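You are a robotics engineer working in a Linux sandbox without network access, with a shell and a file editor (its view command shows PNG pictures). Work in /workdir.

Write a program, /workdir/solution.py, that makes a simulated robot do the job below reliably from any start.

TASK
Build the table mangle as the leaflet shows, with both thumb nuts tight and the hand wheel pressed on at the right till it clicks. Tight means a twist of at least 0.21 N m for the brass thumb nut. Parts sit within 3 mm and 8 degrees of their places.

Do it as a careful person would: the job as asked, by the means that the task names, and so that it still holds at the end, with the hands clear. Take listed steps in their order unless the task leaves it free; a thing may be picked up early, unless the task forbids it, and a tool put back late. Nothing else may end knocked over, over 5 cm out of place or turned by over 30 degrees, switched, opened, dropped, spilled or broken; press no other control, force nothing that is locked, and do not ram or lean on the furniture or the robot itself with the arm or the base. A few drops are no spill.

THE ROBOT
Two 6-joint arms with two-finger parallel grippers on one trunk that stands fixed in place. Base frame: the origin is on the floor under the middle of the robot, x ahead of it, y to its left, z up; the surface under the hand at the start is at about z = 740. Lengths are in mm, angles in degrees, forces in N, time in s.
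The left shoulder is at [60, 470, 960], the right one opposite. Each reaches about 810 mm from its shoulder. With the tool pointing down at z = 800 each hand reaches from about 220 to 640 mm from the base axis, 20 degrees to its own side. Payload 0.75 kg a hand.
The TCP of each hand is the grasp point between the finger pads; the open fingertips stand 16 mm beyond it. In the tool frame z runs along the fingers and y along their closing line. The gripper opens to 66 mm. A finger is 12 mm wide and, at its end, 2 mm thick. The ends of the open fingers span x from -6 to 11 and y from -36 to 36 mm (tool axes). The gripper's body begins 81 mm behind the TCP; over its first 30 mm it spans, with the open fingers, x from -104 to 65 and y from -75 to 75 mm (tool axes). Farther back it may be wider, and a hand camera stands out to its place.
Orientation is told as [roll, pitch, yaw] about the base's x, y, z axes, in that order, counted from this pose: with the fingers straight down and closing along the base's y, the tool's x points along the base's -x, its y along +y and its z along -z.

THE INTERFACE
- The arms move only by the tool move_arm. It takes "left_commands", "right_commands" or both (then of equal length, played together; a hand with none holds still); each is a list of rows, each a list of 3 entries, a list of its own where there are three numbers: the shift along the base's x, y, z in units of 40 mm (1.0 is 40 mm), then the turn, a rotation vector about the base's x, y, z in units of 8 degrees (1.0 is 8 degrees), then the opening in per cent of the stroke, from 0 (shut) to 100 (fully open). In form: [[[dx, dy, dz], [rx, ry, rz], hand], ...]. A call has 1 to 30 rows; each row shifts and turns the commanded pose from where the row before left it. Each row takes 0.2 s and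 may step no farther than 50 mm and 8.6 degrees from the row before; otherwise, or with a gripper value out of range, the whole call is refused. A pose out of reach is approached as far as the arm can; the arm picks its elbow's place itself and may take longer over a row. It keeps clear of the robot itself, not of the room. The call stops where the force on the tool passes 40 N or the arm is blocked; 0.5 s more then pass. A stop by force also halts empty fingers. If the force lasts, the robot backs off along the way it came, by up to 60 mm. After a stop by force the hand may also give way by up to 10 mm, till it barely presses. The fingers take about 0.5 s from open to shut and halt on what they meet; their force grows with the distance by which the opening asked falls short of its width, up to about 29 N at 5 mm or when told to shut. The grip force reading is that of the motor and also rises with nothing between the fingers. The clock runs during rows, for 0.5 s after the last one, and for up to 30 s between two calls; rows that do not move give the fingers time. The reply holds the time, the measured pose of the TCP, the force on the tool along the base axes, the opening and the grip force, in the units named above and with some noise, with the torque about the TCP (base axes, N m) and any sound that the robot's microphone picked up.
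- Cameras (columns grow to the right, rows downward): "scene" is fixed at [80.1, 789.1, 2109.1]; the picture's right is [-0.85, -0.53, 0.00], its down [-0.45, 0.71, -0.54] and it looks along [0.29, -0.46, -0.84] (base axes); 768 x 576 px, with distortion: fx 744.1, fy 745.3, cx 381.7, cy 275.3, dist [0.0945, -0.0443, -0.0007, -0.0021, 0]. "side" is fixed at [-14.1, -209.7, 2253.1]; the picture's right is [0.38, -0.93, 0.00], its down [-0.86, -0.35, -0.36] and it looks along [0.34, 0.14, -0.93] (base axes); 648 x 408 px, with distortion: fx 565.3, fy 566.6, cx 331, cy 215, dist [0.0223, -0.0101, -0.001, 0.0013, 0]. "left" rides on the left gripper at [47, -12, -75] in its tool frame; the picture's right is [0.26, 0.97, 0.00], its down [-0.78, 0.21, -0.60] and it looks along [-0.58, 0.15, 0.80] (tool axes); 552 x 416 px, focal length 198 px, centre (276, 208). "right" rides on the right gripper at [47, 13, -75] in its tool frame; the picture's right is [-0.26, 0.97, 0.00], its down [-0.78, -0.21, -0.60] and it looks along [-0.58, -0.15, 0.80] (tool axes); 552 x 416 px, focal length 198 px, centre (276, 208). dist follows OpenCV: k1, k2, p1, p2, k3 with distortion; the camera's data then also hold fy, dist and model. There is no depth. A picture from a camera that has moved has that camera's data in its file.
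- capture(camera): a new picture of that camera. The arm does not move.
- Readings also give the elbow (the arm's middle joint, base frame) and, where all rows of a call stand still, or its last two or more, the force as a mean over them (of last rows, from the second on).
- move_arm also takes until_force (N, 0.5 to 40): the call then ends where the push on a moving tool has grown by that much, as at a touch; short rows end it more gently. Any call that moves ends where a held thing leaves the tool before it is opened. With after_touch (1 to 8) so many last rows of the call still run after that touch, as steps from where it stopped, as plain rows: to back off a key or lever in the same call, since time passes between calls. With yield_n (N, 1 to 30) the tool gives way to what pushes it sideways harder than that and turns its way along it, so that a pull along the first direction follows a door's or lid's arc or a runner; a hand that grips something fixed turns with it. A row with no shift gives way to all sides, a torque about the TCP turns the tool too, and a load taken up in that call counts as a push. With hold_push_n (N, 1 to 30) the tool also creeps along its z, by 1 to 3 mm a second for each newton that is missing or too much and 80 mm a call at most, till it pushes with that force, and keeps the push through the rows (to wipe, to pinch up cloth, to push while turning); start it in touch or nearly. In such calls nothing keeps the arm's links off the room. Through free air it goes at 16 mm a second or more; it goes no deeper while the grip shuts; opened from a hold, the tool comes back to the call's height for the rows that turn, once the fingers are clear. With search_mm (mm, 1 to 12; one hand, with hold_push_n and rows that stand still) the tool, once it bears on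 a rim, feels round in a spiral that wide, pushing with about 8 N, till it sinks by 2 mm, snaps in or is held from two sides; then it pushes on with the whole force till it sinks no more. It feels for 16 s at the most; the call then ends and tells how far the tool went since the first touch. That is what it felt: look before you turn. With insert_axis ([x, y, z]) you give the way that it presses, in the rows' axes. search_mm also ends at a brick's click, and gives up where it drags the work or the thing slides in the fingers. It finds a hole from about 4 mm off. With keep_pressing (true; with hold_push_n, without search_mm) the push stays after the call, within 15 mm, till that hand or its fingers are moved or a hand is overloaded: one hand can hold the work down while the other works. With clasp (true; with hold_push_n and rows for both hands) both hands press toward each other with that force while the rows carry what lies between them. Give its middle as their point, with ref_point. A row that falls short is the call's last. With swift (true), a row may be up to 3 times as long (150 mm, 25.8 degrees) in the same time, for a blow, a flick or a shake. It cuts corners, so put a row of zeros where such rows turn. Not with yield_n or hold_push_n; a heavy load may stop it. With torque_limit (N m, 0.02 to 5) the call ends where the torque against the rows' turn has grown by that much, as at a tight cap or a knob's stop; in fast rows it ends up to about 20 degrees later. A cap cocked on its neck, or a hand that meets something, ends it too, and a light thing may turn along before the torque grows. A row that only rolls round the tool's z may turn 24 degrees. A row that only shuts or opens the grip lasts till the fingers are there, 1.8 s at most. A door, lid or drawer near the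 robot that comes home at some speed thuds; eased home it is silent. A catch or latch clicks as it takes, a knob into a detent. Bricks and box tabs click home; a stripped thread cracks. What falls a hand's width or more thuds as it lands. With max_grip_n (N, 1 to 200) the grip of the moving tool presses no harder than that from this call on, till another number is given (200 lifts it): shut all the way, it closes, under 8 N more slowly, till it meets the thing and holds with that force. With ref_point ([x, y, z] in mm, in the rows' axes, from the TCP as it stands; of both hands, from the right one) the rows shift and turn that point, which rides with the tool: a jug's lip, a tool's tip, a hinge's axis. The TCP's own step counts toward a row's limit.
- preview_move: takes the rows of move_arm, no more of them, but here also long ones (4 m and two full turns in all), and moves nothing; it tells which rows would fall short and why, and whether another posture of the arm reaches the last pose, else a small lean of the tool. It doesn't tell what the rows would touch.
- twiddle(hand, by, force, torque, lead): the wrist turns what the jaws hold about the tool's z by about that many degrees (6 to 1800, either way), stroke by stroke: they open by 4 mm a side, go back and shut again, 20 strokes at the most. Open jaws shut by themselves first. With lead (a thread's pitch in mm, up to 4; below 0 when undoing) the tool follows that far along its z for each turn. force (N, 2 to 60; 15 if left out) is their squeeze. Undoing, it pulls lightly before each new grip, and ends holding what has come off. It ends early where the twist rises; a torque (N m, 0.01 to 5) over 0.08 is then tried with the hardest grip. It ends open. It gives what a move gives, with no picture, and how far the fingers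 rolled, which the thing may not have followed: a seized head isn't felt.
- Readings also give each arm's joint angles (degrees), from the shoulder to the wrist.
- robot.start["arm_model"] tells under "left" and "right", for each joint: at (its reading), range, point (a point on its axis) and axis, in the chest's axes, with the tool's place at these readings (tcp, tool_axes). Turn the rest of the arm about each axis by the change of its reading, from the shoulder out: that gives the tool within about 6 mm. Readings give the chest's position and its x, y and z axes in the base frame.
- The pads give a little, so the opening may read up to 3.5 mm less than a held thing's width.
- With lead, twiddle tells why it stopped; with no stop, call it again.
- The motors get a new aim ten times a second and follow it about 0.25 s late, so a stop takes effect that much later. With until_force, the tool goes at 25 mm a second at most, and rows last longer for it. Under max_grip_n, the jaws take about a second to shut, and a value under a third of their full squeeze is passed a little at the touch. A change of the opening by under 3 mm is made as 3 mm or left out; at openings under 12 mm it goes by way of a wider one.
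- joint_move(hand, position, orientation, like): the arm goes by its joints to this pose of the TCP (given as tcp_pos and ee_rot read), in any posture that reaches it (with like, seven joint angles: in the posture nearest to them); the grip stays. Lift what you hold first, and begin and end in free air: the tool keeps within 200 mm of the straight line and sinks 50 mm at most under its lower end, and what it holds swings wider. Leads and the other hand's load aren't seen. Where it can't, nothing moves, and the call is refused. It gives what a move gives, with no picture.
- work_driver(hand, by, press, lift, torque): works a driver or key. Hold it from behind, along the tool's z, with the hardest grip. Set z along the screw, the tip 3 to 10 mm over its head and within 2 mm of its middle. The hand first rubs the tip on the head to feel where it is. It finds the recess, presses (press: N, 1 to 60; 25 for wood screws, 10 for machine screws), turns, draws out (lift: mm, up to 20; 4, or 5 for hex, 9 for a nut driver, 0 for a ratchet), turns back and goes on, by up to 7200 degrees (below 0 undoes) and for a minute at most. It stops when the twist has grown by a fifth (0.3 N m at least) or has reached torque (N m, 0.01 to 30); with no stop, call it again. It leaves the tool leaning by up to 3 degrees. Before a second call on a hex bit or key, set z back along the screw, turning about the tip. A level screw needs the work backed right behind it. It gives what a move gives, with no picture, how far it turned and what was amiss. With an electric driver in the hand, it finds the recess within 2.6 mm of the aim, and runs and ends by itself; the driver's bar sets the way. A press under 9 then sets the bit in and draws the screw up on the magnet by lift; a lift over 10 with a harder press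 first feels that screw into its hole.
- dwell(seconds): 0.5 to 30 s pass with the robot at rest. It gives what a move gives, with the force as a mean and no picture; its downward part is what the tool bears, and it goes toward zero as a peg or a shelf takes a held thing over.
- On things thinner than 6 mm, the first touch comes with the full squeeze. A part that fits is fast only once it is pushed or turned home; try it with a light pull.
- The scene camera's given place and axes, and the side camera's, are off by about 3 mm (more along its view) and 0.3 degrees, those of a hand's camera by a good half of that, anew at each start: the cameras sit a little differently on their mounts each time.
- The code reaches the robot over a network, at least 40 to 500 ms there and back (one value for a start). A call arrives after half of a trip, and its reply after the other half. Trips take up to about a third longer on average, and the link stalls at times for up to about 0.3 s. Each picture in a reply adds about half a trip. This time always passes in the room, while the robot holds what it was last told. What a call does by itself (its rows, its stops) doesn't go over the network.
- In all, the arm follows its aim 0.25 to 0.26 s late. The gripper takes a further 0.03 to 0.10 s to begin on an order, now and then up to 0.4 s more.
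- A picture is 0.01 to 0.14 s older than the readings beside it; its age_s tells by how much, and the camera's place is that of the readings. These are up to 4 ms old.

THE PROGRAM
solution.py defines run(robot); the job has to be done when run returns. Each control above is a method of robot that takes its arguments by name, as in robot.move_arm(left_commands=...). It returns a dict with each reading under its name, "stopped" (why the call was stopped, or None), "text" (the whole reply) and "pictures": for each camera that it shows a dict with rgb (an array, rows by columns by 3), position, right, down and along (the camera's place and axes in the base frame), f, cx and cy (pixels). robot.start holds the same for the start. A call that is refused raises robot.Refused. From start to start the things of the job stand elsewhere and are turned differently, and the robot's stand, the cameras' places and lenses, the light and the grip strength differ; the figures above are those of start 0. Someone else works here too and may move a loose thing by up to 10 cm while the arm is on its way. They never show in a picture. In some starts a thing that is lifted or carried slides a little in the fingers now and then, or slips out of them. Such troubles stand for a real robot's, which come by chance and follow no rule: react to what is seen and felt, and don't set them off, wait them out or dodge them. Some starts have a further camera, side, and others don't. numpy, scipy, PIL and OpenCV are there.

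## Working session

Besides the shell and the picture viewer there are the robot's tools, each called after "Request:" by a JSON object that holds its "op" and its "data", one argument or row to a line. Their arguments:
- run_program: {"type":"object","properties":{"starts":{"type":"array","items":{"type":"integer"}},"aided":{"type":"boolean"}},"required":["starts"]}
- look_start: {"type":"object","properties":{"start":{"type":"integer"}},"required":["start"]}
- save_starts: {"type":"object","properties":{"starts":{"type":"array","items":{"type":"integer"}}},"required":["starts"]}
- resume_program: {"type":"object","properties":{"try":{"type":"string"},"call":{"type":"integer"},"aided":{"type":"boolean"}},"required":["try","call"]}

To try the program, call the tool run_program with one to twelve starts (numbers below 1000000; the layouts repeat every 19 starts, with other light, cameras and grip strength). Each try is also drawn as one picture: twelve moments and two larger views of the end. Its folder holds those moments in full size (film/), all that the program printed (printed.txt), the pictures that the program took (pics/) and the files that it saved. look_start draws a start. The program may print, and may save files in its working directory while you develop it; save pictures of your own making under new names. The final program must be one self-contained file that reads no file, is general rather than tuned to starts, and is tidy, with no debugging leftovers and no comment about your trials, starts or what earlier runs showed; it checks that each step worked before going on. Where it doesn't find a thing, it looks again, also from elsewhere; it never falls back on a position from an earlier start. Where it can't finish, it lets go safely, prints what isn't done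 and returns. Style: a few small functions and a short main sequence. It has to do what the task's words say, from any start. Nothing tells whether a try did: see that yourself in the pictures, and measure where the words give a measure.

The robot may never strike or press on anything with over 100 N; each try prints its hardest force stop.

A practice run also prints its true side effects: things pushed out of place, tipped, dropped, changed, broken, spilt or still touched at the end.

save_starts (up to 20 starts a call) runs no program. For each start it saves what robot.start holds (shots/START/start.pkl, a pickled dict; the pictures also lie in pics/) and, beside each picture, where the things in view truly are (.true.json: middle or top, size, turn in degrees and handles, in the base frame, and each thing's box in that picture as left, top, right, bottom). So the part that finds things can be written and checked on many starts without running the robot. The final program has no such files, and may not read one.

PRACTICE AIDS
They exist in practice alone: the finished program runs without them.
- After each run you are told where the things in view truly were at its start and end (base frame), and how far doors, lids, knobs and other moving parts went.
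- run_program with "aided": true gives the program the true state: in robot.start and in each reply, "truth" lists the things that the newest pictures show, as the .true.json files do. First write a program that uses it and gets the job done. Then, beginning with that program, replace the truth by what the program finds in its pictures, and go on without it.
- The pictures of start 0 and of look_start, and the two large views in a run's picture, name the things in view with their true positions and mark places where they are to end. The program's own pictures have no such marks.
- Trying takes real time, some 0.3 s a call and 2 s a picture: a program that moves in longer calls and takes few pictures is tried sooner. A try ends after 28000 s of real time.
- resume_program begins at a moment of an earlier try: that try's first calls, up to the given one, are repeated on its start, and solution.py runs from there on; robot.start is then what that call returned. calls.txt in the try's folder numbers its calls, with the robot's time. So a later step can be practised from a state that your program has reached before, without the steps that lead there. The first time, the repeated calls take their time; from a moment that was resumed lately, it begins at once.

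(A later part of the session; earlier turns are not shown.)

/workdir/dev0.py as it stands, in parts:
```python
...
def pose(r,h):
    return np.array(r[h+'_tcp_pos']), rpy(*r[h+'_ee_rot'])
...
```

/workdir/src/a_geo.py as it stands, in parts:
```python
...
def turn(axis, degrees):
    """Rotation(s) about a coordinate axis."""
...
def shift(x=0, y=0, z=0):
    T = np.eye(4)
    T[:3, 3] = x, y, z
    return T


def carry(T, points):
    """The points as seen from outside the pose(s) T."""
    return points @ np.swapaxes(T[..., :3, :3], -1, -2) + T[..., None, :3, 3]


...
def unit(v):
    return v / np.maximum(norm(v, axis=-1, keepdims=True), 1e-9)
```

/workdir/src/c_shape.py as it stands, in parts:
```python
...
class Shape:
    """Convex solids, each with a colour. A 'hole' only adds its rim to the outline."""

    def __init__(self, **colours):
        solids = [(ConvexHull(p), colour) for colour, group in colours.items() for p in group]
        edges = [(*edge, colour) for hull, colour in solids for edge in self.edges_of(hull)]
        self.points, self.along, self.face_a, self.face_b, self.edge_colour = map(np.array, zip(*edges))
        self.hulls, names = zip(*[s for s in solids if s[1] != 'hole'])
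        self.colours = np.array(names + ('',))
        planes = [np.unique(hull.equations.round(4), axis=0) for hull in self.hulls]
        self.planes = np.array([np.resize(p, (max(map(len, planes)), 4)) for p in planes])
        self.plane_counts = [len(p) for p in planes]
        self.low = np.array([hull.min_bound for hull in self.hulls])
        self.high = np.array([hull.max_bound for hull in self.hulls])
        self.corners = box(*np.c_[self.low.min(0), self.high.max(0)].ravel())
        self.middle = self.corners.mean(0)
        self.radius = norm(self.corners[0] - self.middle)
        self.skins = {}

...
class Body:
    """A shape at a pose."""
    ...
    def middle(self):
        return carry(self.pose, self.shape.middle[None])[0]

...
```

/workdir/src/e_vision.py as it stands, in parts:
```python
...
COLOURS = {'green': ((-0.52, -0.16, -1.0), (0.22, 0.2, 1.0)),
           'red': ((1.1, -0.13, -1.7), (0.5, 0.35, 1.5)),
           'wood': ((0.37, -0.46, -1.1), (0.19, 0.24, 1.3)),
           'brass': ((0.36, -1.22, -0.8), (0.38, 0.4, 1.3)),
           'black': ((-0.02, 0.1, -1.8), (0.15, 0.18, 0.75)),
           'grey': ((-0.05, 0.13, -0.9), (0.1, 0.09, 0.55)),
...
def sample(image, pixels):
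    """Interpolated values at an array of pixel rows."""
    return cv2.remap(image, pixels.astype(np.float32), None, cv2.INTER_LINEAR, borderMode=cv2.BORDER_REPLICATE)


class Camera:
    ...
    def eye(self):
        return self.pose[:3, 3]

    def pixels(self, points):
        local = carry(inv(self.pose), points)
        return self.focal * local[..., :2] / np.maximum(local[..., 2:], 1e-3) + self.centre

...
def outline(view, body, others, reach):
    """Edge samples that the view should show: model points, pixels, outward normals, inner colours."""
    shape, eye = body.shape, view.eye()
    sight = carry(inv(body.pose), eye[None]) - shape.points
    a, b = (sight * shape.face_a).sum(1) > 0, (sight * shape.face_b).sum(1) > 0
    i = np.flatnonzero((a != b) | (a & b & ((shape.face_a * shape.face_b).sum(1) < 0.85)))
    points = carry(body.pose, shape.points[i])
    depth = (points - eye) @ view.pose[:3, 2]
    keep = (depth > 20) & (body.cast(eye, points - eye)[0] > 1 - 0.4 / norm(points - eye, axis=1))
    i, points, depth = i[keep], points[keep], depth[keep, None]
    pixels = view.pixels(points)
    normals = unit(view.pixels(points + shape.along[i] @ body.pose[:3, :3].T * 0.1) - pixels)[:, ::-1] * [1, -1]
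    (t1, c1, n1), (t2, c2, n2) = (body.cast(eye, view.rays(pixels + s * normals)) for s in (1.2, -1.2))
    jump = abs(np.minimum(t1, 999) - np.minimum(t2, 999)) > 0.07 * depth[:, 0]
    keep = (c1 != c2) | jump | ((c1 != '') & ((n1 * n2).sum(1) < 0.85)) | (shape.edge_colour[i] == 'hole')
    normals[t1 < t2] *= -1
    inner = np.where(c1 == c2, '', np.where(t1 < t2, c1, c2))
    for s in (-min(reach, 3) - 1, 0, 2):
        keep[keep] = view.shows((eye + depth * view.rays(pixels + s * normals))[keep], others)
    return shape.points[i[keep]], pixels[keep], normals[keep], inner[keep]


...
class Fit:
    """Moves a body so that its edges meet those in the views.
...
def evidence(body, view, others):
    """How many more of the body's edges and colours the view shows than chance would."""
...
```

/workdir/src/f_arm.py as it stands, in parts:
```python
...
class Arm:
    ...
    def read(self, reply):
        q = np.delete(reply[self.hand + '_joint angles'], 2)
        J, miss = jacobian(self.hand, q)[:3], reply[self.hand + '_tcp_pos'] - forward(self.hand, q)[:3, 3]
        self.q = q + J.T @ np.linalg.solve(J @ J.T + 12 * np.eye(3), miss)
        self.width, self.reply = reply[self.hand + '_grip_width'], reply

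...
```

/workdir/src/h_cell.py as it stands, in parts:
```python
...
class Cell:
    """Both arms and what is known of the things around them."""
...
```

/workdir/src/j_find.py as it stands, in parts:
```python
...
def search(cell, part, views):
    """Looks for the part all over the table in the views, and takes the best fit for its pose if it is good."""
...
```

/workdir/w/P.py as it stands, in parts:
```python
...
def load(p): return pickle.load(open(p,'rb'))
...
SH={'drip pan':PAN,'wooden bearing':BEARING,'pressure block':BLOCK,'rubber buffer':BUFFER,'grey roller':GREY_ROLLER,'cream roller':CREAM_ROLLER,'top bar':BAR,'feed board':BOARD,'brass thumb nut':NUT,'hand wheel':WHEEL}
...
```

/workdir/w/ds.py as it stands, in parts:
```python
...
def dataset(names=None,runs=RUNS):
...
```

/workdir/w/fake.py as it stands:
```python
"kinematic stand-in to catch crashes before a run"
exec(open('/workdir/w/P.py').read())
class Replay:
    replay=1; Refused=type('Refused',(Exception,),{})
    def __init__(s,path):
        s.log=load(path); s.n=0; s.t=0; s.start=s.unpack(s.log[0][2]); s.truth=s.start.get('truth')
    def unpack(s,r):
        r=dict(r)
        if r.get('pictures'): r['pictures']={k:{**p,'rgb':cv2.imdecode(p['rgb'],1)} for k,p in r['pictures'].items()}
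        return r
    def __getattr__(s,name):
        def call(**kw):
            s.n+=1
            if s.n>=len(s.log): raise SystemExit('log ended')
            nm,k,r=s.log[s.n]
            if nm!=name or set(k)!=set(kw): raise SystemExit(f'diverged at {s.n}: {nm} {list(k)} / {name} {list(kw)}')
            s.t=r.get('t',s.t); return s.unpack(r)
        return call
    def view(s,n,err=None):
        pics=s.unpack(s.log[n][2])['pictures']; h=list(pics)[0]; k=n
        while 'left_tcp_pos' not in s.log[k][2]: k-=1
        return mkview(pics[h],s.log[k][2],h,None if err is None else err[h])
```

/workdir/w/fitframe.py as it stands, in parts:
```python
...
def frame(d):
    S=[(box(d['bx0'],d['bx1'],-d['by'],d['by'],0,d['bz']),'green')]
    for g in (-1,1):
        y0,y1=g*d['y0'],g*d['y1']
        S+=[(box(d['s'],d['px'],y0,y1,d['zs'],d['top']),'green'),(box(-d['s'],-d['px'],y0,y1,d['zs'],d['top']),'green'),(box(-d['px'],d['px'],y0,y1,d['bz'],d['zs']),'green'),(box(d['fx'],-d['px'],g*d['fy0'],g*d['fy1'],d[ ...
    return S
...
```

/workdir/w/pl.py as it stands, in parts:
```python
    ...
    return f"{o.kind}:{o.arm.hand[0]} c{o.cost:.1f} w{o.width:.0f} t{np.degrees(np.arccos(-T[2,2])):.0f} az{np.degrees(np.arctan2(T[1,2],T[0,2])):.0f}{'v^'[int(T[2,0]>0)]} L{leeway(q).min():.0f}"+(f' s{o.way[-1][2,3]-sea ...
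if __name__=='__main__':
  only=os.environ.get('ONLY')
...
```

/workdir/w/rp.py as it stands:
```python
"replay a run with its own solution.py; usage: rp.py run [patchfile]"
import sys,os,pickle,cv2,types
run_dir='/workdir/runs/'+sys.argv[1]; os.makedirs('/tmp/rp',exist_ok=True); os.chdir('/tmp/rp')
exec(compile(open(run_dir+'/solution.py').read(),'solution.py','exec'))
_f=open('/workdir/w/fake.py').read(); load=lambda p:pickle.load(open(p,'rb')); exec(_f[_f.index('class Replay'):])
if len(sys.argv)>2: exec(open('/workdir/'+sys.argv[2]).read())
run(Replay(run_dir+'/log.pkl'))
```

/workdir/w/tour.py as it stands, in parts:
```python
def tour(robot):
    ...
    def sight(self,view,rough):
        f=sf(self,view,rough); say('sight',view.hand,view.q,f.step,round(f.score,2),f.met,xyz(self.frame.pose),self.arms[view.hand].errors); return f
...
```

```bash
cd /workdir && grep -v '^$' runs/019_start20/printed.txt | cut -d']' -f2- | cut -c1-220 | head -60
```

```text
 (0, 0, -20) xyz [ -1.5   2.9 -23. ] lag [ 0.02 -0.28 -0.15 -0.41 -0.17  0.51] F [-0.  0.  1.] tau [-0.11 -0.27 -0.04  0.01  0.17  0.04]
 (0, 0, -24) xyz [ -1.7   3.9 -27.1] lag [ 0.05 -0.25 -0.26 -0.51 -0.21  0.4 ] F [-0.  0.  1.] tau [-0.13 -0.31 -0.01 -0.    0.18  0.01]
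 (0, 0, -27) xyz [ -2.    4.2 -30.4] lag [ 0.04 -0.26 -0.33 -0.48 -0.17  0.51] F [-1.  1.  1.] tau [-0.15 -0.13  0.33  0.1   0.28  0.02]
 (0, 0, -29) xyz [ -1.8   4.1 -32. ] lag [ 0.04 -0.19 -0.38 -0.33 -0.16  0.45] F [-2.  2.  3.] tau [-0.1  -0.98  0.29  0.11  0.56  0.04]
 (0, 0, -31) xyz [ -1.7   4.  -32.1] lag [-0.01  0.04 -0.4  -0.47 -0.37  0.69] F [-4.  5.  9.] tau [-0.17 -2.75  0.63  0.12  1.27 -0.02]
 (0, 0, -33) xyz [ -1.7   4.  -32.1] lag [-0.07  0.29 -0.48 -0.43 -0.57  0.83] F [-6.  7. 14.] tau [-0.13 -4.32  0.87  0.11  1.99 -0.06]
 (0, 0, -35) xyz [ -1.7   4.  -32.2] lag [-0.13  0.55 -0.56 -0.48 -0.77  0.96] F [-8.  8. 19.] tau [-0.01 -5.87  0.78  0.07  2.49 -0.09]
 (0, 0, -35) xyz [ -1.7   4.  -32.2] lag [-0.13  0.55 -0.56 -0.48 -0.77  0.96] F [-8.  9. 19.] tau [-0.1  -5.76  0.93  0.12  2.55 -0.06]
 (2, 0, -35) xyz [ -1.7   3.9 -32.2] lag [-0.41  0.63 -0.77 -0.48 -0.92  0.69] F [-11.  11.  21.] tau [ 0.37 -6.18  1.64  0.35  2.86 -0.08]
 (4, 0, -35) xyz [ -1.6   3.8 -32.3] lag [-0.66  0.69 -0.97 -0.48 -1.    0.82] F [-14.  12.  23.] tau [ 0.69 -6.38  2.46  0.58  3.18 -0.14]
 (0, 0, -35) xyz [ -1.7   3.9 -32.2] lag [-0.16  0.51 -0.51 -0.47 -0.87  1.26] F [-9. 10. 20.] tau [ 0.02 -5.83  1.36  0.22  2.7  -0.09]
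 (-2, 0, -35) xyz [ -1.7   3.9 -32.2] lag [ 0.07  0.39 -0.26 -0.46 -0.87  1.23] F [-8.  9. 18.] tau [-0.09 -5.16  1.36  0.19  2.53 -0.12]
 (-4, 0, -35) xyz [ -1.7   3.9 -32.2] lag [ 0.3   0.29 -0.04 -0.44 -0.82  1.3 ] F [-6.  9. 16.] tau [-0.57 -4.77  1.18  0.08  2.44 -0.11]
 (0, 0, -35) xyz [ -1.7   3.9 -32.2] lag [-0.21  0.49 -0.5  -0.46 -0.97  0.76] F [-8.  9. 18.] tau [-0.07 -5.42  1.    0.11  2.48 -0.07]
 (0, 2, -35) xyz [ -1.7   3.9 -32.2] lag [-0.35  0.29 -0.07 -0.71 -1.14  1.08] F [-9.  8. 16.] tau [ 0.39 -4.75  1.21  0.23  2.25 -0.1 ]
 (0, 4, -35) xyz [ -1.6   3.9 -32.2] lag [-0.49  0.11  0.26 -0.66 -1.22  0.99] F [-9.  7. 20.] tau [ 0.77 -6.51  0.19 -0.03  2.36 -0.08]
 (0, 0, -35) xyz [ -1.7   3.9 -32.2] lag [-0.24  0.49 -0.64  0.03 -0.88  0.46] F [-8.  9. 22.] tau [-0.11 -6.8   0.63 -0.04  2.82 -0.1 ]
 (0, -2, -35) xyz [ -1.7   3.8 -32.2] lag [-0.1   0.64 -0.87 -0.23 -0.89  0.75] F [-10.  11.  21.] tau [-0.17 -5.9   1.84  0.29  3.01 -0.12]
 (0, -4, -35) xyz [ -1.7   3.8 -32.3] lag [ 0.01  0.71 -1.05 -0.31 -1.01  0.74] F [-11.  13.  22.] tau [-0.31 -6.09  2.26  0.38  3.31 -0.13]
 (0, 0, -35) xyz [ -1.6   3.8 -32.3] lag [-0.27  0.34 -0.22 -0.77 -1.34  1.16] F [-12.  10.  21.] tau [ 0.66 -6.12  1.62  0.42  2.88 -0.06]
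 (0, 0, -33) xyz [ -1.7   3.8 -32.2] lag [-0.28  0.04 -0.16 -0.53 -1.25  0.83] F [-9.  8. 18.] tau [ 0.59 -5.39  1.08  0.2   2.42 -0.1 ]
 (0, 0, -30) xyz [ -1.7   3.8 -32.2] lag [-0.24 -0.4  -0.07 -0.25 -1.01  0.52] F [-7.  6. 15.] tau [ 0.29 -4.36  0.76  0.1   2.   -0.08]
 (0, 0, -27) xyz [ -1.8   3.8 -32.1] lag [-0.17 -0.78  0.02 -0.17 -0.74  0.31] F [-4.  3.  9.] tau [ 0.22 -3.01 -0.02 -0.09  1.13 -0.05]
 (0, 0, -24) xyz [ -1.8   3.8 -32.1] lag [-0.11 -1.17  0.08  0.01 -0.4   0.1 ] F [-1.  0.  4.] tau [ 0.22 -1.62 -0.59 -0.2   0.36 -0.02]
 (0, 0, -20) xyz [ -2.3   4.2 -32. ] lag [-0.04 -1.67  0.16  0.   -0.08  0.01] F [ 2. -3. -1.] tau [ 0.24 -0.12 -1.01 -0.29 -0.41 -0.01]
 (0, 0, -16) xyz [ -3.4   4.7 -30. ] lag [-0.05 -1.83  0.05 -0.1   0.14  0.13] F [ 1. -2. -2.] tau [ 0.39  0.5  -0.47 -0.1  -0.49 -0.02]
 (0, 0, -12) xyz [ -3.4   4.4 -25.8] lag [-0.04 -1.81  0.11 -0.29  0.15  0.14] F [ 1. -2. -2.] tau [ 0.35  0.53 -0.44 -0.09 -0.53 -0.03]
 (0, 0, -8) xyz [ -3.5   4.3 -22.3] lag [-0.05 -1.86  0.07 -0.2   0.21 -0.05] F [ 1. -2. -2.] tau [ 0.26  0.47 -0.54 -0.07 -0.52  0.01]
 (0, 0, 0) xyz [ -2.9   3.4 -14. ] lag [-0.04 -1.89  0.21 -0.19  0.2   0.16] F [ 1. -2. -2.] tau [ 0.19  0.49 -0.41 -0.1  -0.48 -0.01]
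 [  5. -30. 110.  20.  40.   0.] band [0.11 0.42 0.38 0.04 0.24 0.15] mid [-0.02 -0.45 -0.52  0.18 -0.32 -0.18] dz [ 0.   -6.44 -8.15  0.75 -2.86  0.  ] sd [0.13 0.14 0.18 0.25 0.15 0.27]
 [ 5.  0. 80. 20. 60.  0.] band [0.11 0.69 0.35 0.06 0.21 0.13] mid [-0.05 -0.94 -0.46  0.12 -0.21  0.02] dz [ 0.   -8.41 -7.37  1.02 -2.14  0.  ] sd [0.07 0.12 0.19 0.1  0.23 0.05]
 [  5.  20.  60. -60.  50.  70.] band [ 0.11  0.91  0.21  0.12  0.3  -0.01] mid [ 0.06 -1.23 -0.39 -0.35 -0.11  0.06] dz [  0.   -10.37  -7.59  -2.28  -1.57   0.  ] sd [0.1  0.16 0.19 0.28 0.22 0.45]
 [  5.  35.  55. -70.  45.  70.] band [ 0.09  0.88  0.35  0.24  0.17 -0.1 ] mid [ 0.04 -1.34 -0.4  -0.4  -0.02  0.23] dz [  0.   -11.56  -7.7   -2.32  -0.84   0.  ] sd [0.08 0.22 0.41 0.11 0.24 0.18]
 [  5.  45.  35. -20.  20.  70.] band [ 0.03  0.95  0.32  0.34  0.11 -0.3 ] mid [ 0.   -1.34 -0.76 -0.06 -0.11 -0.13] dz [  0.   -13.02  -8.58  -0.4   -3.24   0.  ] sd [0.02 0.15 0.38 0.21 0.25 0.29]
 [  5.  45.  35. 160.  60.  70.] band [0.1  0.82 0.56 0.2  0.21 0.1 ] mid [-0.05 -1.31 -0.52  0.03  0.04  0.23] dz [  0.   -10.82  -6.38   1.02   1.09   0.  ] sd [0.08 0.1  0.2  0.17 0.1  0.16]
 [  5.  30.  40.   0. 100.  70.] band [0.05 0.76 0.15 0.16 0.17 0.13] mid [-0.01 -1.2  -0.21 -0.01 -0.08  0.03] dz [ 0.   -9.05 -5.53  0.   -0.6   0.  ] sd [0.11 0.08 0.2  0.16 0.12 0.17]
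Traceback (most recent call last):
  File "solution.py", line 1494, in run
    try: body(R)
         ~~~~^^^
  File "solution.py", line 1559, in job

                         ~~^^^^^
  File "solution.py", line 1542, in jm
.tolist(),orientation=Rotation.from_matrix(R).as_euler('xyz',degrees=True).tolist(),like=np.insert(q,2,0).tolist()))
           ~~~~~~~~~~~~~~~~^^^^^^^^^^^^^^^^^^^^^^^^^^^^^^^^^^^^^^^^^^^^^^^^^^^^^^^^^^^^^^^^^^^^^^^^^^^^^^^^^^^^^^^^^^^^^^^^^^^^^^^^^^^^^^^^^^^^^^^^^^^^^^^^^^^^^^^^^^^^^^^^
  File "solution.py", line 1487, in call
    r=getattr(s._r,name)(**kw); s.n+=1; s.t=r.get('t',s.t); s.log.append((name,kw,s.pack(r)))
           ~~~~~~~~~~~~^^
)
Refused: it found no way there; nothing moved
cpu 0 calls 89
```

```bash
cd /workdir
cat w/P.py | head -60; cat w/dims.py; cat w/ds.py
```

```text
"dev helpers on top of the production modules"
import glob,pickle,json,time,sys,os,types
for f in sorted(glob.glob('/workdir/src/[a-z]_*.py')): exec(compile(open(f).read(),f,'exec'))
np.set_printoptions(precision=2,suppress=True,linewidth=200)
def load(p): return pickle.load(open(p,'rb'))
CAL2={'left':np.array([.44,.11,-.03,.39,-1.43,1.1,-.4,-.68,2.12,0,0,0]),'right':np.array([.13,.46,-.39,-1.88,1.25,3.38,-.1,.83,-2.99,-.1,.19,.16])}
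def mkview(pic,r,h,err=None):
    arm=Arm(types.SimpleNamespace(start={**r,'pictures':{h:pic}}),h)
    if err is not None: arm.errors=err
    return View(arm,pic)
def old(k,run='005'):
    o=load(f'/workdir/runs/{run}_start2/{k}.pkl'); return mkview(o['pic'],o['r'],o['hand'],CAL2[o['hand']])
def draw(view,bodies,others=(),size=420,pad=14,roi=None,gamma=.75,text='',dots=True):
    U=[outline(view,b,[o for o in others if o is not b],0)[1] for b in bodies]; A=np.vstack(U)
    if roi is None and len(A)==0: roi=(0,0,552,416)
    if roi is None:
        c=(A.min(0)+A.max(0))/2; w=(A.max(0)-A.min(0)).max()/2+pad; roi=(*np.maximum(c-w,0).astype(int),*(c+w).astype(int))
    x0,y0,x1,y1=roi; im=(255*(np.float32(view.rgb[y0:y1,x0:x1,::-1])/255)**gamma).astype(np.uint8); s=size/max(im.shape[:2])
    im=cv2.resize(im,None,fx=s,fy=s,interpolation=cv2.INTER_CUBIC)
    for u in A if dots else []: cv2.circle(im,tuple(int(v) for v in np.round(((u-[x0,y0]+.5)*s-.5)*16)),int(min(18,6+3*s)),(255,0,255),-1,cv2.LINE_AA,4)
    im=cv2.rotate(im,cv2.ROTATE_180); cv2.putText(im,text,(4,14),0,.5,(0,255,255),1); return im
def tile(ims,out='/workdir/w/c.png',cols=4):
    H=max(i.shape[0] for i in ims); W=max(i.shape[1] for i in ims)
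    ims=[cv2.copyMakeBorder(i,0,H-i.shape[0],0,W-i.shape[1],0) for i in ims]
    while len(ims)%cols: ims.append(ims[0]*0)
    cv2.imwrite(out,np.vstack([np.hstack(ims[i:i+cols]) for i in range(0,len(ims),cols)]))
def xyz(T): return np.r_[T[:3,3],Rotation.from_matrix(T[:3,:3]).as_euler('xyz',degrees=True)]
SH={'drip pan':PAN,'wooden bearing':BEARING,'pressure block':BLOCK,'rubber buffer':BUFFER,'grey roller':GREY_ROLLER,'cream roller':CREAM_ROLLER,'top bar':BAR,'feed board':BOARD,'brass thumb nut':NUT,'hand wheel':WHEEL}
def true_body(t):
    "lying parts only"
    S=SH[t['name']]; yaw=t['yaw']+90
    if 'roller' in t['name']: yaw=(t['yaw']+90)%180-90
    return Body(S,shift(*t['centre'])@turn(Z,yaw)@shift(*-S.middle))
exec(open('/workdir/w/ds.py').read())
from scipy.spatial import cKDTree
def fitdims(make,p0,data,sig=2.0,rounds=(4,3,2,2,1.5,1.5),doubt=np.array([5,5,5,.7,.7,2]),first=(12,8,6,4,3),minscore=.3):
    names=list(p0); p=np.array([p0[k] for k in names],float); pz=p.copy()
    mk=lambda p: make(types.SimpleNamespace(**dict(zip(names,p))))
    S=mk(p)
    for d in data:
        d.start=d.b.pose; d.pose=Fit(Body(S,d.start),[d.v],d.others,doubt,first,pivot=shift(*d.b.middle())).pose
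    for reach in rounds:
        S=mk(p); D=[]
        for k in range(len(p)):
            S2=mk(p+.02*np.eye(len(p))[k]); t=cKDTree(np.c_[S2.points,abs(S2.along)]); dist,i=t.query(np.c_[S.points,abs(S.along)])
            D.append(np.where(dist[:,None]<.1,(S2.points[i]-S.points)/.02,0))
        D=np.stack(D,-1); tree=cKDTree(S.points); n=len(p); H=np.eye(n)/sig**2; g=-(p-pz)/sig**2; back=[]; sc=[]
        for d in data:
            b=Body(S,d.pose); pts,pix,nor,inner=outline(d.v,b,d.others,reach)
            if len(pts)<20: d.score=0; continue
            off,ok=find_edges(d.v,pix,nor,inner,min(reach,3)); d.score=(ok&(abs(off)<1)).sum()/(len(pts)+10); sc.append(d.score)
            if d.score<minscore: continue
            pts,nor,miss=pts[ok],nor[ok],off[ok]; W=carry(d.pose,pts); L=carry(inv(d.v.pose),W); c=b.middle()
            sl=(np.c_[nor,-(nor*L[:,:2]).sum(1)/L[:,2]]*d.v.focal/L[:,2:])@d.v.pose[:3,:3].T
            Jp=np.c_[sl,np.radians(np.cross(W-c,sl))]; Jd=np.einsum('nk,nkp->np',sl@d.pose[:3,:3],D[tree.query(pts)[1]])
            w=1/(1+(miss/(.3*reach))**2)/(.3*reach)**2/4
            cur=step_between(d.start@shift(*S.middle),d.pose@shift(*S.middle))
            A=Jp.T@(Jp*w[:,None])+np.diag(1/doubt**2); B=Jp.T@(Jd*w[:,None]); a=Jp.T@(miss*w)-cur/doubt**2
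            H+=Jd.T@(Jd*w[:,None])-B.T@inv(A)@B; g+=Jd.T@(miss*w)-B.T@inv(A)@a; back.append((d,A,B,a,c))
        dp=np.linalg.solve(H,g); p+=dp
        for d,A,B,a,c in back: d.pose=shift(*c)@pose_of(np.linalg.solve(A,a-B@dp))@shift(*-c)@d.pose
    print('score',np.round(np.median(sc),2),len(back),' '.join(f'{k}={v:.2f}±{s:.2f}' for k,v,s in zip(names,p,np.sqrt(np.diag(inv(H))))))
    S=mk(p)
    for d in data: d.fit=Body(S,d.pose)
    return S
def cone(r0,r1,y0,y1): return rod(r0,y0,y1,tip=r1)[:,[0,2,1]]
exec(open('/workdir/w/fake.py').read())
RUNS=['013_start2','014_start24','014_start26','014_start20']
def dataset(names=None,runs=RUNS):
    for run in runs:
        R=Replay(f'/workdir/runs/{run}/log.pkl'); T=load(f'/workdir/runs/{run}/tour.pkl')
        bodies=[true_body(t) for t in T['truth']]; fr=Body(FRAME,T['frame']); tone={}
        for tag,n in T['tags']:
            if names and tag not in names and len(tone)==2: continue
            v=R.view(n,T['errors']); tone[v.hand]=v.balance(T['frame'],tone.get(v.hand))
            if names and tag not in names: continue
            c=[b for t,b in zip(T['truth'],bodies) if t['name']==tag]
            b=min(c,key=lambda b:norm(v.pixels(b.middle()[None])[0]-[276,150])+norm(b.middle()-v.eye())) if c else None
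            yield types.SimpleNamespace(run=run,n=n,tag=tag,v=v,b=b,others=[fr]+[o for o in bodies if o is not b],T=T,bodies=bodies,frame=fr)
```

```bash
cd /workdir && cat > w/p_views.py <<'EOF'
_n=Cell.note; KEEP=[]
def note2(cell,kind,*a):
    if len(a)==3 and isinstance(a[2],Fit) and kind!='frame':
        body,view,fit=a; KEEP.append(dict(n=ROBOT.n,kind=kind,name=body.name,pose=fit.pose,rgb=np.uint8(view.rgb),cam=view.pose,in_tool=view.in_tool,width=view.width,focal=view.focal,centre=view.centre,frame=cell.frame.pose)); pickle.dump(KEEP,open('/tmp/keep.pkl','wb'))
Cell.note=note2
EOF
python w/rp.py 015_start20 w/p_views.py >/dev/null 2>&1; python - <<'EOF'
import pickle,cv2,numpy as np
K=pickle.load(open('/tmp/keep.pkl','rb')); ims=[]
for k in K:
    if k['name']=='bearing' and k['n'] in(129,141,155):
        c=np.linalg.inv(k['cam'])@k['pose']@[0,0,13,1]; u=(k['focal']*c[:2]/c[2]+k['centre']).astype(int); print(k['n'],c,u)
        r=65; im=k['rgb'][u[1]-r:u[1]+r,u[0]-r:u[0]+r]; ims.append(cv2.resize(im,None,fx=5,fy=5,interpolation=cv2.INTER_CUBIC))
cv2.imwrite('/tmp/a.png',np.hstack(ims)[...,::-1])
EOF
```

```text
129 [ -1.68326679 -19.58847715 109.5418758    1.        ] [272 172]
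141 [  0.91098302 -18.6194708  105.7890218    1.        ] [277 173]
155 [ -0.49345437 -45.6886644  137.42996359   1.        ] [275 142]
```

View /tmp/a.png

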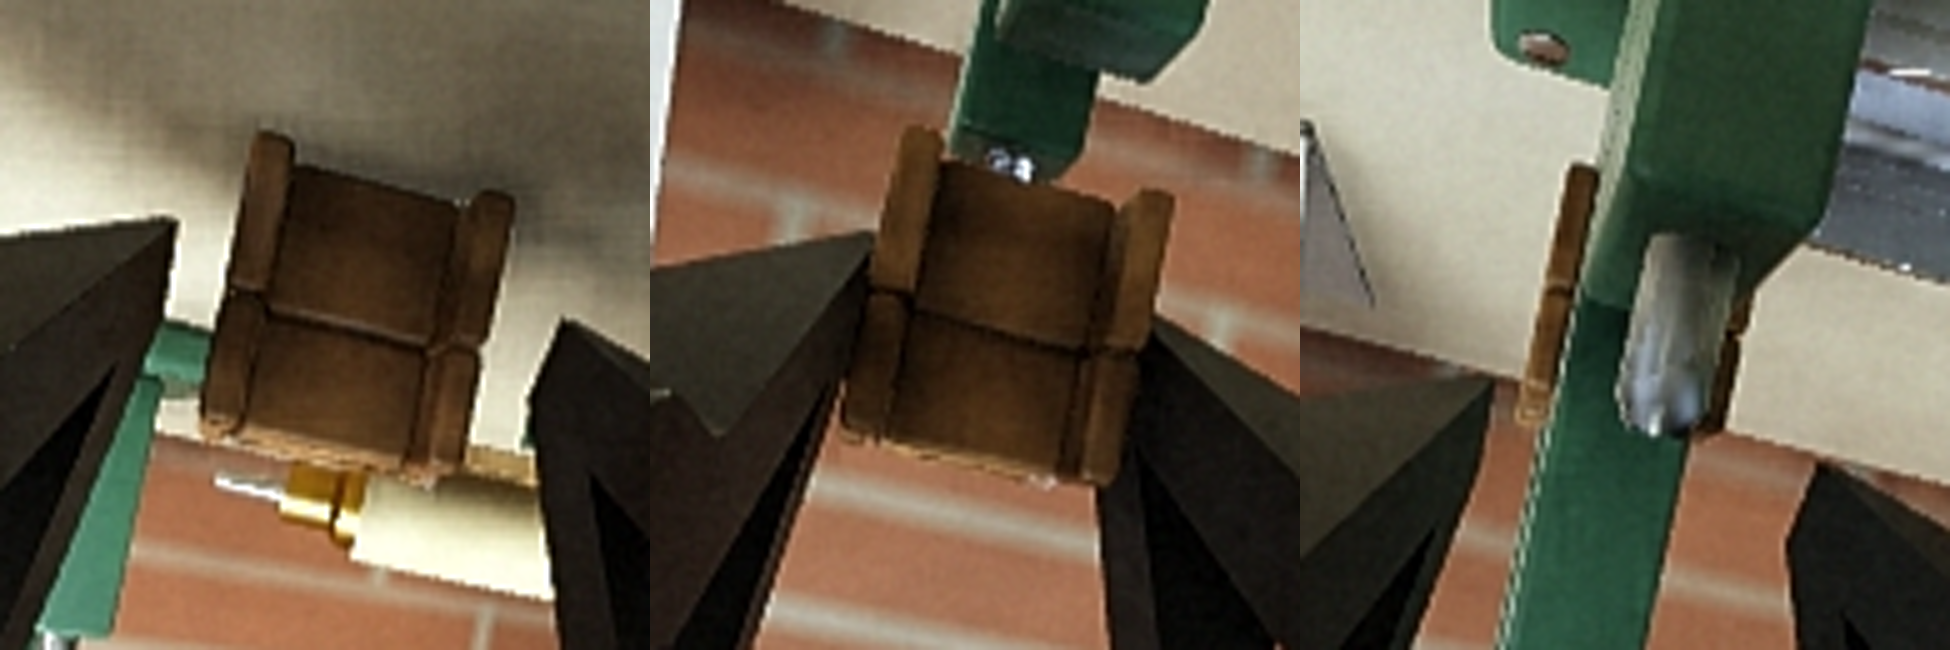

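```bash
cd /workdir && python - <<'EOF'
exec(open('/workdir/w/ds.py').read())
T=load('/workdir/runs/014_start20/tour.pkl'); seen=set()
for t in T['truth']:
    if t['name'] not in seen: seen.add(t['name']); print(t['name'],t['centre'],t.get('size'),'model',np.ptp(SH[t['name']].corners,axis=0))
print([t for t,_ in T['tags']])
print(T['errors'])
EOF
cat w/fake.py | head -50
```

```text
drip pan [412.0, -161.0, 752.0] [168.0, 58.0, 24.0] model [ 57.4 168.   23.5]
wooden bearing [413.0, 309.0, 753.0] [25.0, 36.0, 27.0] model [36.  25.  26.8]
pressure block [469.0, 88.0, 754.0] [25.0, 36.0, 29.0] model [36.  25.  28.8]
rubber buffer [412.0, 21.0, 752.0] [22.0, 22.0, 24.0] model [21.78 21.78 24.  ]
grey roller [694.0, 465.0, 768.0] [40.0, 40.0, 252.0] model [ 40.33 252.    40.33]
cream roller [612.0, 438.0, 768.0] [40.0, 40.0, 206.0] model [ 40.33 206.    40.33]
top bar [491.0, 451.0, 753.0] [224.0, 56.0, 26.0] model [ 56.  224.   25.5]
feed board [385.0, 477.0, 746.0] [220.0, 42.0, 12.0] model [ 41.6 220.   11.5]
brass thumb nut [562.0, -89.0, 748.0] [28.0, 28.0, 17.0] model [26.42 26.42 17.  ]
hand wheel [596.0, -208.0, 757.0] [92.0, 92.0, 34.0] model [92.6 92.6 33.5]
['frame', 'frame', 'frame', 'frame', 'frame', 'frame', 'frame', 'frame', 'frame', 'frame', 'frame', 'frame', 'frame', 'frame', 'frame', 'frame', 'frame', 'over', 'over', 'over', 'over', 'feed board', 'feed board', 'feed board', 'grey roller', 'grey roller', 'grey roller', 'top bar', 'top bar', 'top bar', 'cream roller', 'cream roller', 'cream roller', 'wooden bearing', 'wooden bearing', 'wooden bearing', 'wooden bearing', 'wooden bearing', 'wooden bearing', 'pressure block', 'pressure block', 'pressure block', 'pressure block', 'pressure block', 'pressure block', 'rubber buffer', 'rubber buffer', 'rubber buffer',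 'rubber buffer', 'rubber buffer', 'rubber buffer', 'brass thumb nut', 'brass thumb nut', 'brass thumb nut', 'brass thumb nut', 'brass thumb nut', 'drip pan', 'drip pan', 'drip pan', 'hand wheel', 'hand wheel', 'hand wheel']
{'left': array([ 0.76, -0.01,  0.11, -1.37, -0.89,  5.02, -1.15, -0.01, -0.82, -0.08,  0.  ,  0.01, -0.16, -1.14, -0.37]), 'right': array([ 0.18,  0.12,  0.06, -1.74,  0.56, -0.53, -0.03,  0.15,  0.8 , -0.26,  0.11,  0.08,  0.16,  1.14,  0.44])}
"kinematic stand-in to catch crashes before a run"
exec(open('/workdir/w/P.py').read())
class Replay:
    replay=1; Refused=type('Refused',(Exception,),{})
        s.log=load(path); s.n=0; s.t=0; s.start=s.unpack(s.log[0][2]); s.truth=s.start.get('truth')
    def unpack(s,r):
        r=dict(r)
        if r.get('pictures'): r['pictures']={k:{**p,'rgb':cv2.imdecode(p['rgb'],1)} for k,p in r['pictures'].items()}
        return r
    def __getattr__(s,name):
        def call(**kw):
            s.n+=1
            if s.n>=len(s.log): raise SystemExit('log ended')
            nm,k,r=s.log[s.n]
            if nm!=name or set(k)!=set(kw): raise SystemExit(f'diverged at {s.n}: {nm} {list(k)} / {name} {list(kw)}')
            s.t=r.get('t',s.t); return s.unpack(r)
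        return call
    def view(s,n,err=None):
        pics=s.unpack(s.log[n][2])['pictures']; h=list(pics)[0]; k=n
        while 'left_tcp_pos' not in s.log[k][2]: k-=1
        return mkview(pics[h],s.log[k][2],h,None if err is None else err[h])
```

```bash
cd /workdir && python - <<'EOF'
import re
p='src/c_shape.py'; s=open(p).read()
s=s.replace('''    """Convex solids, each with a colour. A 'hole' only adds its rim to the outline."""

    def __init__(self, **colours):
''','''    """Convex solids, each with a colour, their edges rounded. A 'hole' only adds its rim to the outline."""

    def __init__(self, rounding=0, **colours):
''')
s=s.replace('''        self.hulls, names =''','''        bluntness = (self.face_a * self.face_b).sum(1, keepdims=True)
        self.sharp = bluntness[:, 0] < 0.85
        self.rounding = rounding * (self.sharp & (self.edge_colour != 'hole'))[:, None]
        self.cores = self.points - self.rounding * (self.face_a + self.face_b) / (1 + bluntness)
        self.hulls, names =''')
open(p,'w').write(s)
p='src/e_vision.py'; s=open(p).read()
s=s.replace("i = np.flatnonzero((a != b) | (a & b & ((shape.face_a * shape.face_b).sum(1) < 0.85)))","i = np.flatnonzero((a != b) | (a & b & shape.sharp))")
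s=s.replace('''    return shape.points[i[keep]], pixels[keep], normals[keep], inner[keep]
''','''    i = i[keep]
    out, rim = unit(shape.face_a[i] + shape.face_b[i]), unit(np.cross(shape.along[i], sight[i]))
    out = np.where((a != b)[i, None], rim * np.sign((rim * out).sum(1, keepdims=True)), out)
    points = shape.cores[i] + shape.rounding[i] * out
    return points, view.pixels(carry(body.pose, points)), normals[keep], inner[keep]
''')
open(p,'w').write(s)
EOF
cat > w/round.py <<'EOF'
exec(open('/workdir/w/ds.py').read())
src=open('/workdir/src/d_models.py').read()
def remake(name,r):
    m=__import__('re').search(r'^'+name+r' = Shape\((.*?)\)\n(?=\S|\Z)',src,16|8); body=__import__('re').sub(r'^[\d.]+, ','',m.group(1)); return eval(f'Shape({r},'+body+')')
names={'wooden bearing':'BEARING','pressure block':'BLOCK','rubber buffer':'BUFFER','brass thumb nut':'NUT','top bar':'BAR','feed board':'BOARD','hand wheel':'WHEEL'}
if __name__=='__main__':
  D=list(dataset(set(names)))
  for tag,N in names.items():
    for r in (0,.6,1.2,1.8):
        S=remake(N,r); out=[]
        for d in D:
            if d.tag!=tag: continue
            b=Body(S,d.b.pose)
            if N=='WHEEL': b=max((Body(S,d.b.pose@turn(Z,a)) for a in range(0,360,10)),key=lambda b:evidence(b,d.v,d.others))
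            f=Fit(b,[d.v],d.others,np.array([6,6,6,.7,.7,3]),shift(*b.middle()),(5,3,2,2,1.5,1.5))
            s=b.middle()-d.v.eye()
            if f.score>.4: out.append((f.score,f.step[:3]@unit(s),norm(s),100*f.step[:3]@unit(s)/norm(s)))
        o=np.array(out); print(tag,r,len(o),'score/depth/dist/%',o.mean(0).round(3),'sd',o[:,1].std().round(2))
EOF
time python w/round.py
```

```text
wooden bearing 0 17 score/depth/dist/% [  0.73   3.86 141.41   2.71] sd 1.38
wooden bearing 0.6 16 score/depth/dist/% [  0.73   2.63 142.2    1.84] sd 1.56
wooden bearing 1.2 16 score/depth/dist/% [  0.7    1.39 142.2    0.96] sd 1.87
wooden bearing 1.8 16 score/depth/dist/% [  0.64  -0.07 142.2   -0.06] sd 2.09
pressure block 0 18 score/depth/dist/% [  0.69   2.96 134.08   2.18] sd 1.73
pressure block 0.6 18 score/depth/dist/% [  0.68   1.71 134.08   1.25] sd 1.41
pressure block 1.2 18 score/depth/dist/% [  0.68   0.46 134.08   0.32] sd 1.22
pressure block 1.8 18 score/depth/dist/% [  0.66  -0.88 134.08  -0.68] sd 1.08
rubber buffer 0 22 score/depth/dist/% [  0.78   0.19 136.15   0.14] sd 1.29
rubber buffer 0.6 22 score/depth/dist/% [  0.76  -1.12 136.15  -0.81] sd 1.35
rubber buffer 1.2 22 score/depth/dist/% [  0.74  -2.41 136.15  -1.77] sd 1.38
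rubber buffer 1.8 22 score/depth/dist/% [  0.71  -3.78 136.15  -2.77] sd 1.71
brass thumb nut 0 20 score/depth/dist/% [  0.65   1.38 140.2    0.98] sd 2.07
brass thumb nut 0.6 20 score/depth/dist/% [  0.64   0.11 140.2    0.08] sd 1.84
brass thumb nut 1.2 20 score/depth/dist/% [  0.65  -1.43 140.2   -1.01] sd 1.91
brass thumb nut 1.8 20 score/depth/dist/% [  0.64  -2.75 140.2   -1.94] sd 1.86
top bar 0 11 score/depth/dist/% [  0.67   1.68 209.21   0.83] sd 1.69
top bar 0.6 11 score/depth/dist/% [  0.68   0.53 209.21   0.24] sd 1.43
top bar 1.2 11 score/depth/dist/% [  0.66   0.17 209.21   0.09] sd 1.87
top bar 1.8 11 score/depth/dist/% [  0.68  -0.82 209.21  -0.41] sd 1.1
feed board 0 10 score/depth/dist/% [  0.77   0.01 233.84  -0.03] sd 1.27
feed board 0.6 10 score/depth/dist/% [  0.8   -1.04 233.84  -0.49] sd 1.51
feed board 1.2 10 score/depth/dist/% [  0.79  -1.99 233.84  -0.91] sd 1.83
feed board 1.8 10 score/depth/dist/% [  0.79  -2.8  233.84  -1.25] sd 1.91
hand wheel 0 9 score/depth/dist/% [  0.62   0.29 137.1    0.19] sd 0.96
hand wheel 0.6 9 score/depth/dist/% [  0.63   0.07 137.1    0.03] sd 0.95
hand wheel 1.2 9 score/depth/dist/% [  0.59  -0.12 137.1   -0.1 ] sd 0.91
hand wheel 1.8 9 score/depth/dist/% [  0.53  -0.29 137.1   -0.23] sd 0.88
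real	0m45.922s
user	0m44.155s
sys	0m0.880s
```

```bash
cd /workdir && cat > w/round2.py <<'EOF'
__name__='x'; exec(open('/workdir/w/round.py').read())
def make_fe(e):
  def find_edges(view, pixels, normals, inner, reach):
    steps = np.arange(-reach - 1, reach + 1.01, 0.5)
    lines = pixels[:, None] + steps[:, None] * normals[:, None]
    raw=sample(view.rgb, lines); profile = np.sqrt(raw)
    strength = norm(profile[:, 2:] - profile[:, :-2], axis=2)
    if reach > 3:
        strength[inner == ''] = 0
        for colour in set(inner) & set(COLOURS):
            share = sample(view.share(colour), lines[inner == colour])
            strength[inner == colour] = 4 * (share[:, :-2] - share[:, 2:])
    steps = steps[1:-1]
    best = np.clip((strength * np.exp(-0.5 * (steps / reach) ** 2)).argmax(1), 1, len(steps) - 2)
    a, b, c = (strength[np.arange(len(best)), best + k] for k in (-1, 0, 1)); ok=(b >= a) & (b >= c) & (b > 0.4)
    if reach<=3:
        p=raw**e; s2=norm(p[:, 2:] - p[:, :-2], axis=2); a, b, c = (s2[np.arange(len(best)), best + k] for k in (-1, 0, 1))
    offset = steps[best] + 0.25 * np.clip((a - c) / np.minimum(a - 2 * b + c, -1e-6), -2.5, 2.5)
    return offset, ok
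  return find_edges
D=list(dataset({'wooden bearing','pressure block','rubber buffer'}))
for tag,r in (('wooden bearing',.8),('pressure block',.8),('rubber buffer',.0)):
    S=remake(names[tag],r)
    for e in (.5,1,1.5,2.2):
        find_edges=make_fe(e); out=[]
        for d in D:
            if d.tag!=tag: continue
            b=Body(S,d.b.pose)
            f=Fit(b,[d.v],d.others,np.array([6,6,6,.7,.7,3]),shift(*b.middle()),(5,3,2,2,1.5,1.5)); s=b.middle()-d.v.eye()
            if f.score>.4: out.append((f.score,f.step[:3]@unit(s),RUNS.index(d.run)))
        o=np.array(out); print(tag,e,len(o),o.mean(0)[:2].round(3),'sd',o[:,1].std().round(2),[o[o[:,2]==k,1].mean().round(1).item() for k in range(4)])
EOF
time python w/round2.py 2>&1 | grep -v -i warn
```

```text
wooden bearing 0.5 17 [0.7  2.25] sd 1.66 [2.5, 2.5, 1.1, 2.4]
wooden bearing 1 17 [0.71 1.72] sd 1.51 [2.3, 1.8, 0.7, 1.9]
wooden bearing 1.5 17 [0.71 1.32] sd 1.5 [2.0, 1.4, 0.4, 1.4]
wooden bearing 2.2 17 [0.68 0.95] sd 1.42 [1.5, 1.0, 0.3, 0.9]
pressure block 0.5 18 [0.67 1.26] sd 1.29 [0.7, 2.4, 1.1, -0.1]
pressure block 1 18 [0.67 0.33] sd 1.14 [0.3, 1.3, -0.0, -0.9]
pressure block 1.5 18 [ 0.64 -0.48] sd 0.98 [-0.3, 0.3, -0.8, -1.5]
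pressure block 2.2 18 [ 0.62 -1.25] sd 0.9 [-0.9, -0.5, -1.7, -2.1]
rubber buffer 0.5 22 [0.78 0.19] sd 1.29 [0.7, 1.5, -0.9, -0.3]
rubber buffer 1 22 [ 0.75 -0.98] sd 1.13 [-0.2, -0.1, -1.9, -1.5]
rubber buffer 1.5 22 [ 0.75 -1.93] sd 1.04 [-0.7, -1.6, -2.6, -2.4]
rubber buffer 2.2 22 [ 0.7  -2.67] sd 1.08 [-1.2, -2.5, -3.3, -3.3]
real	0m11.719s
user	0m11.162s
sys	0m0.453s
```

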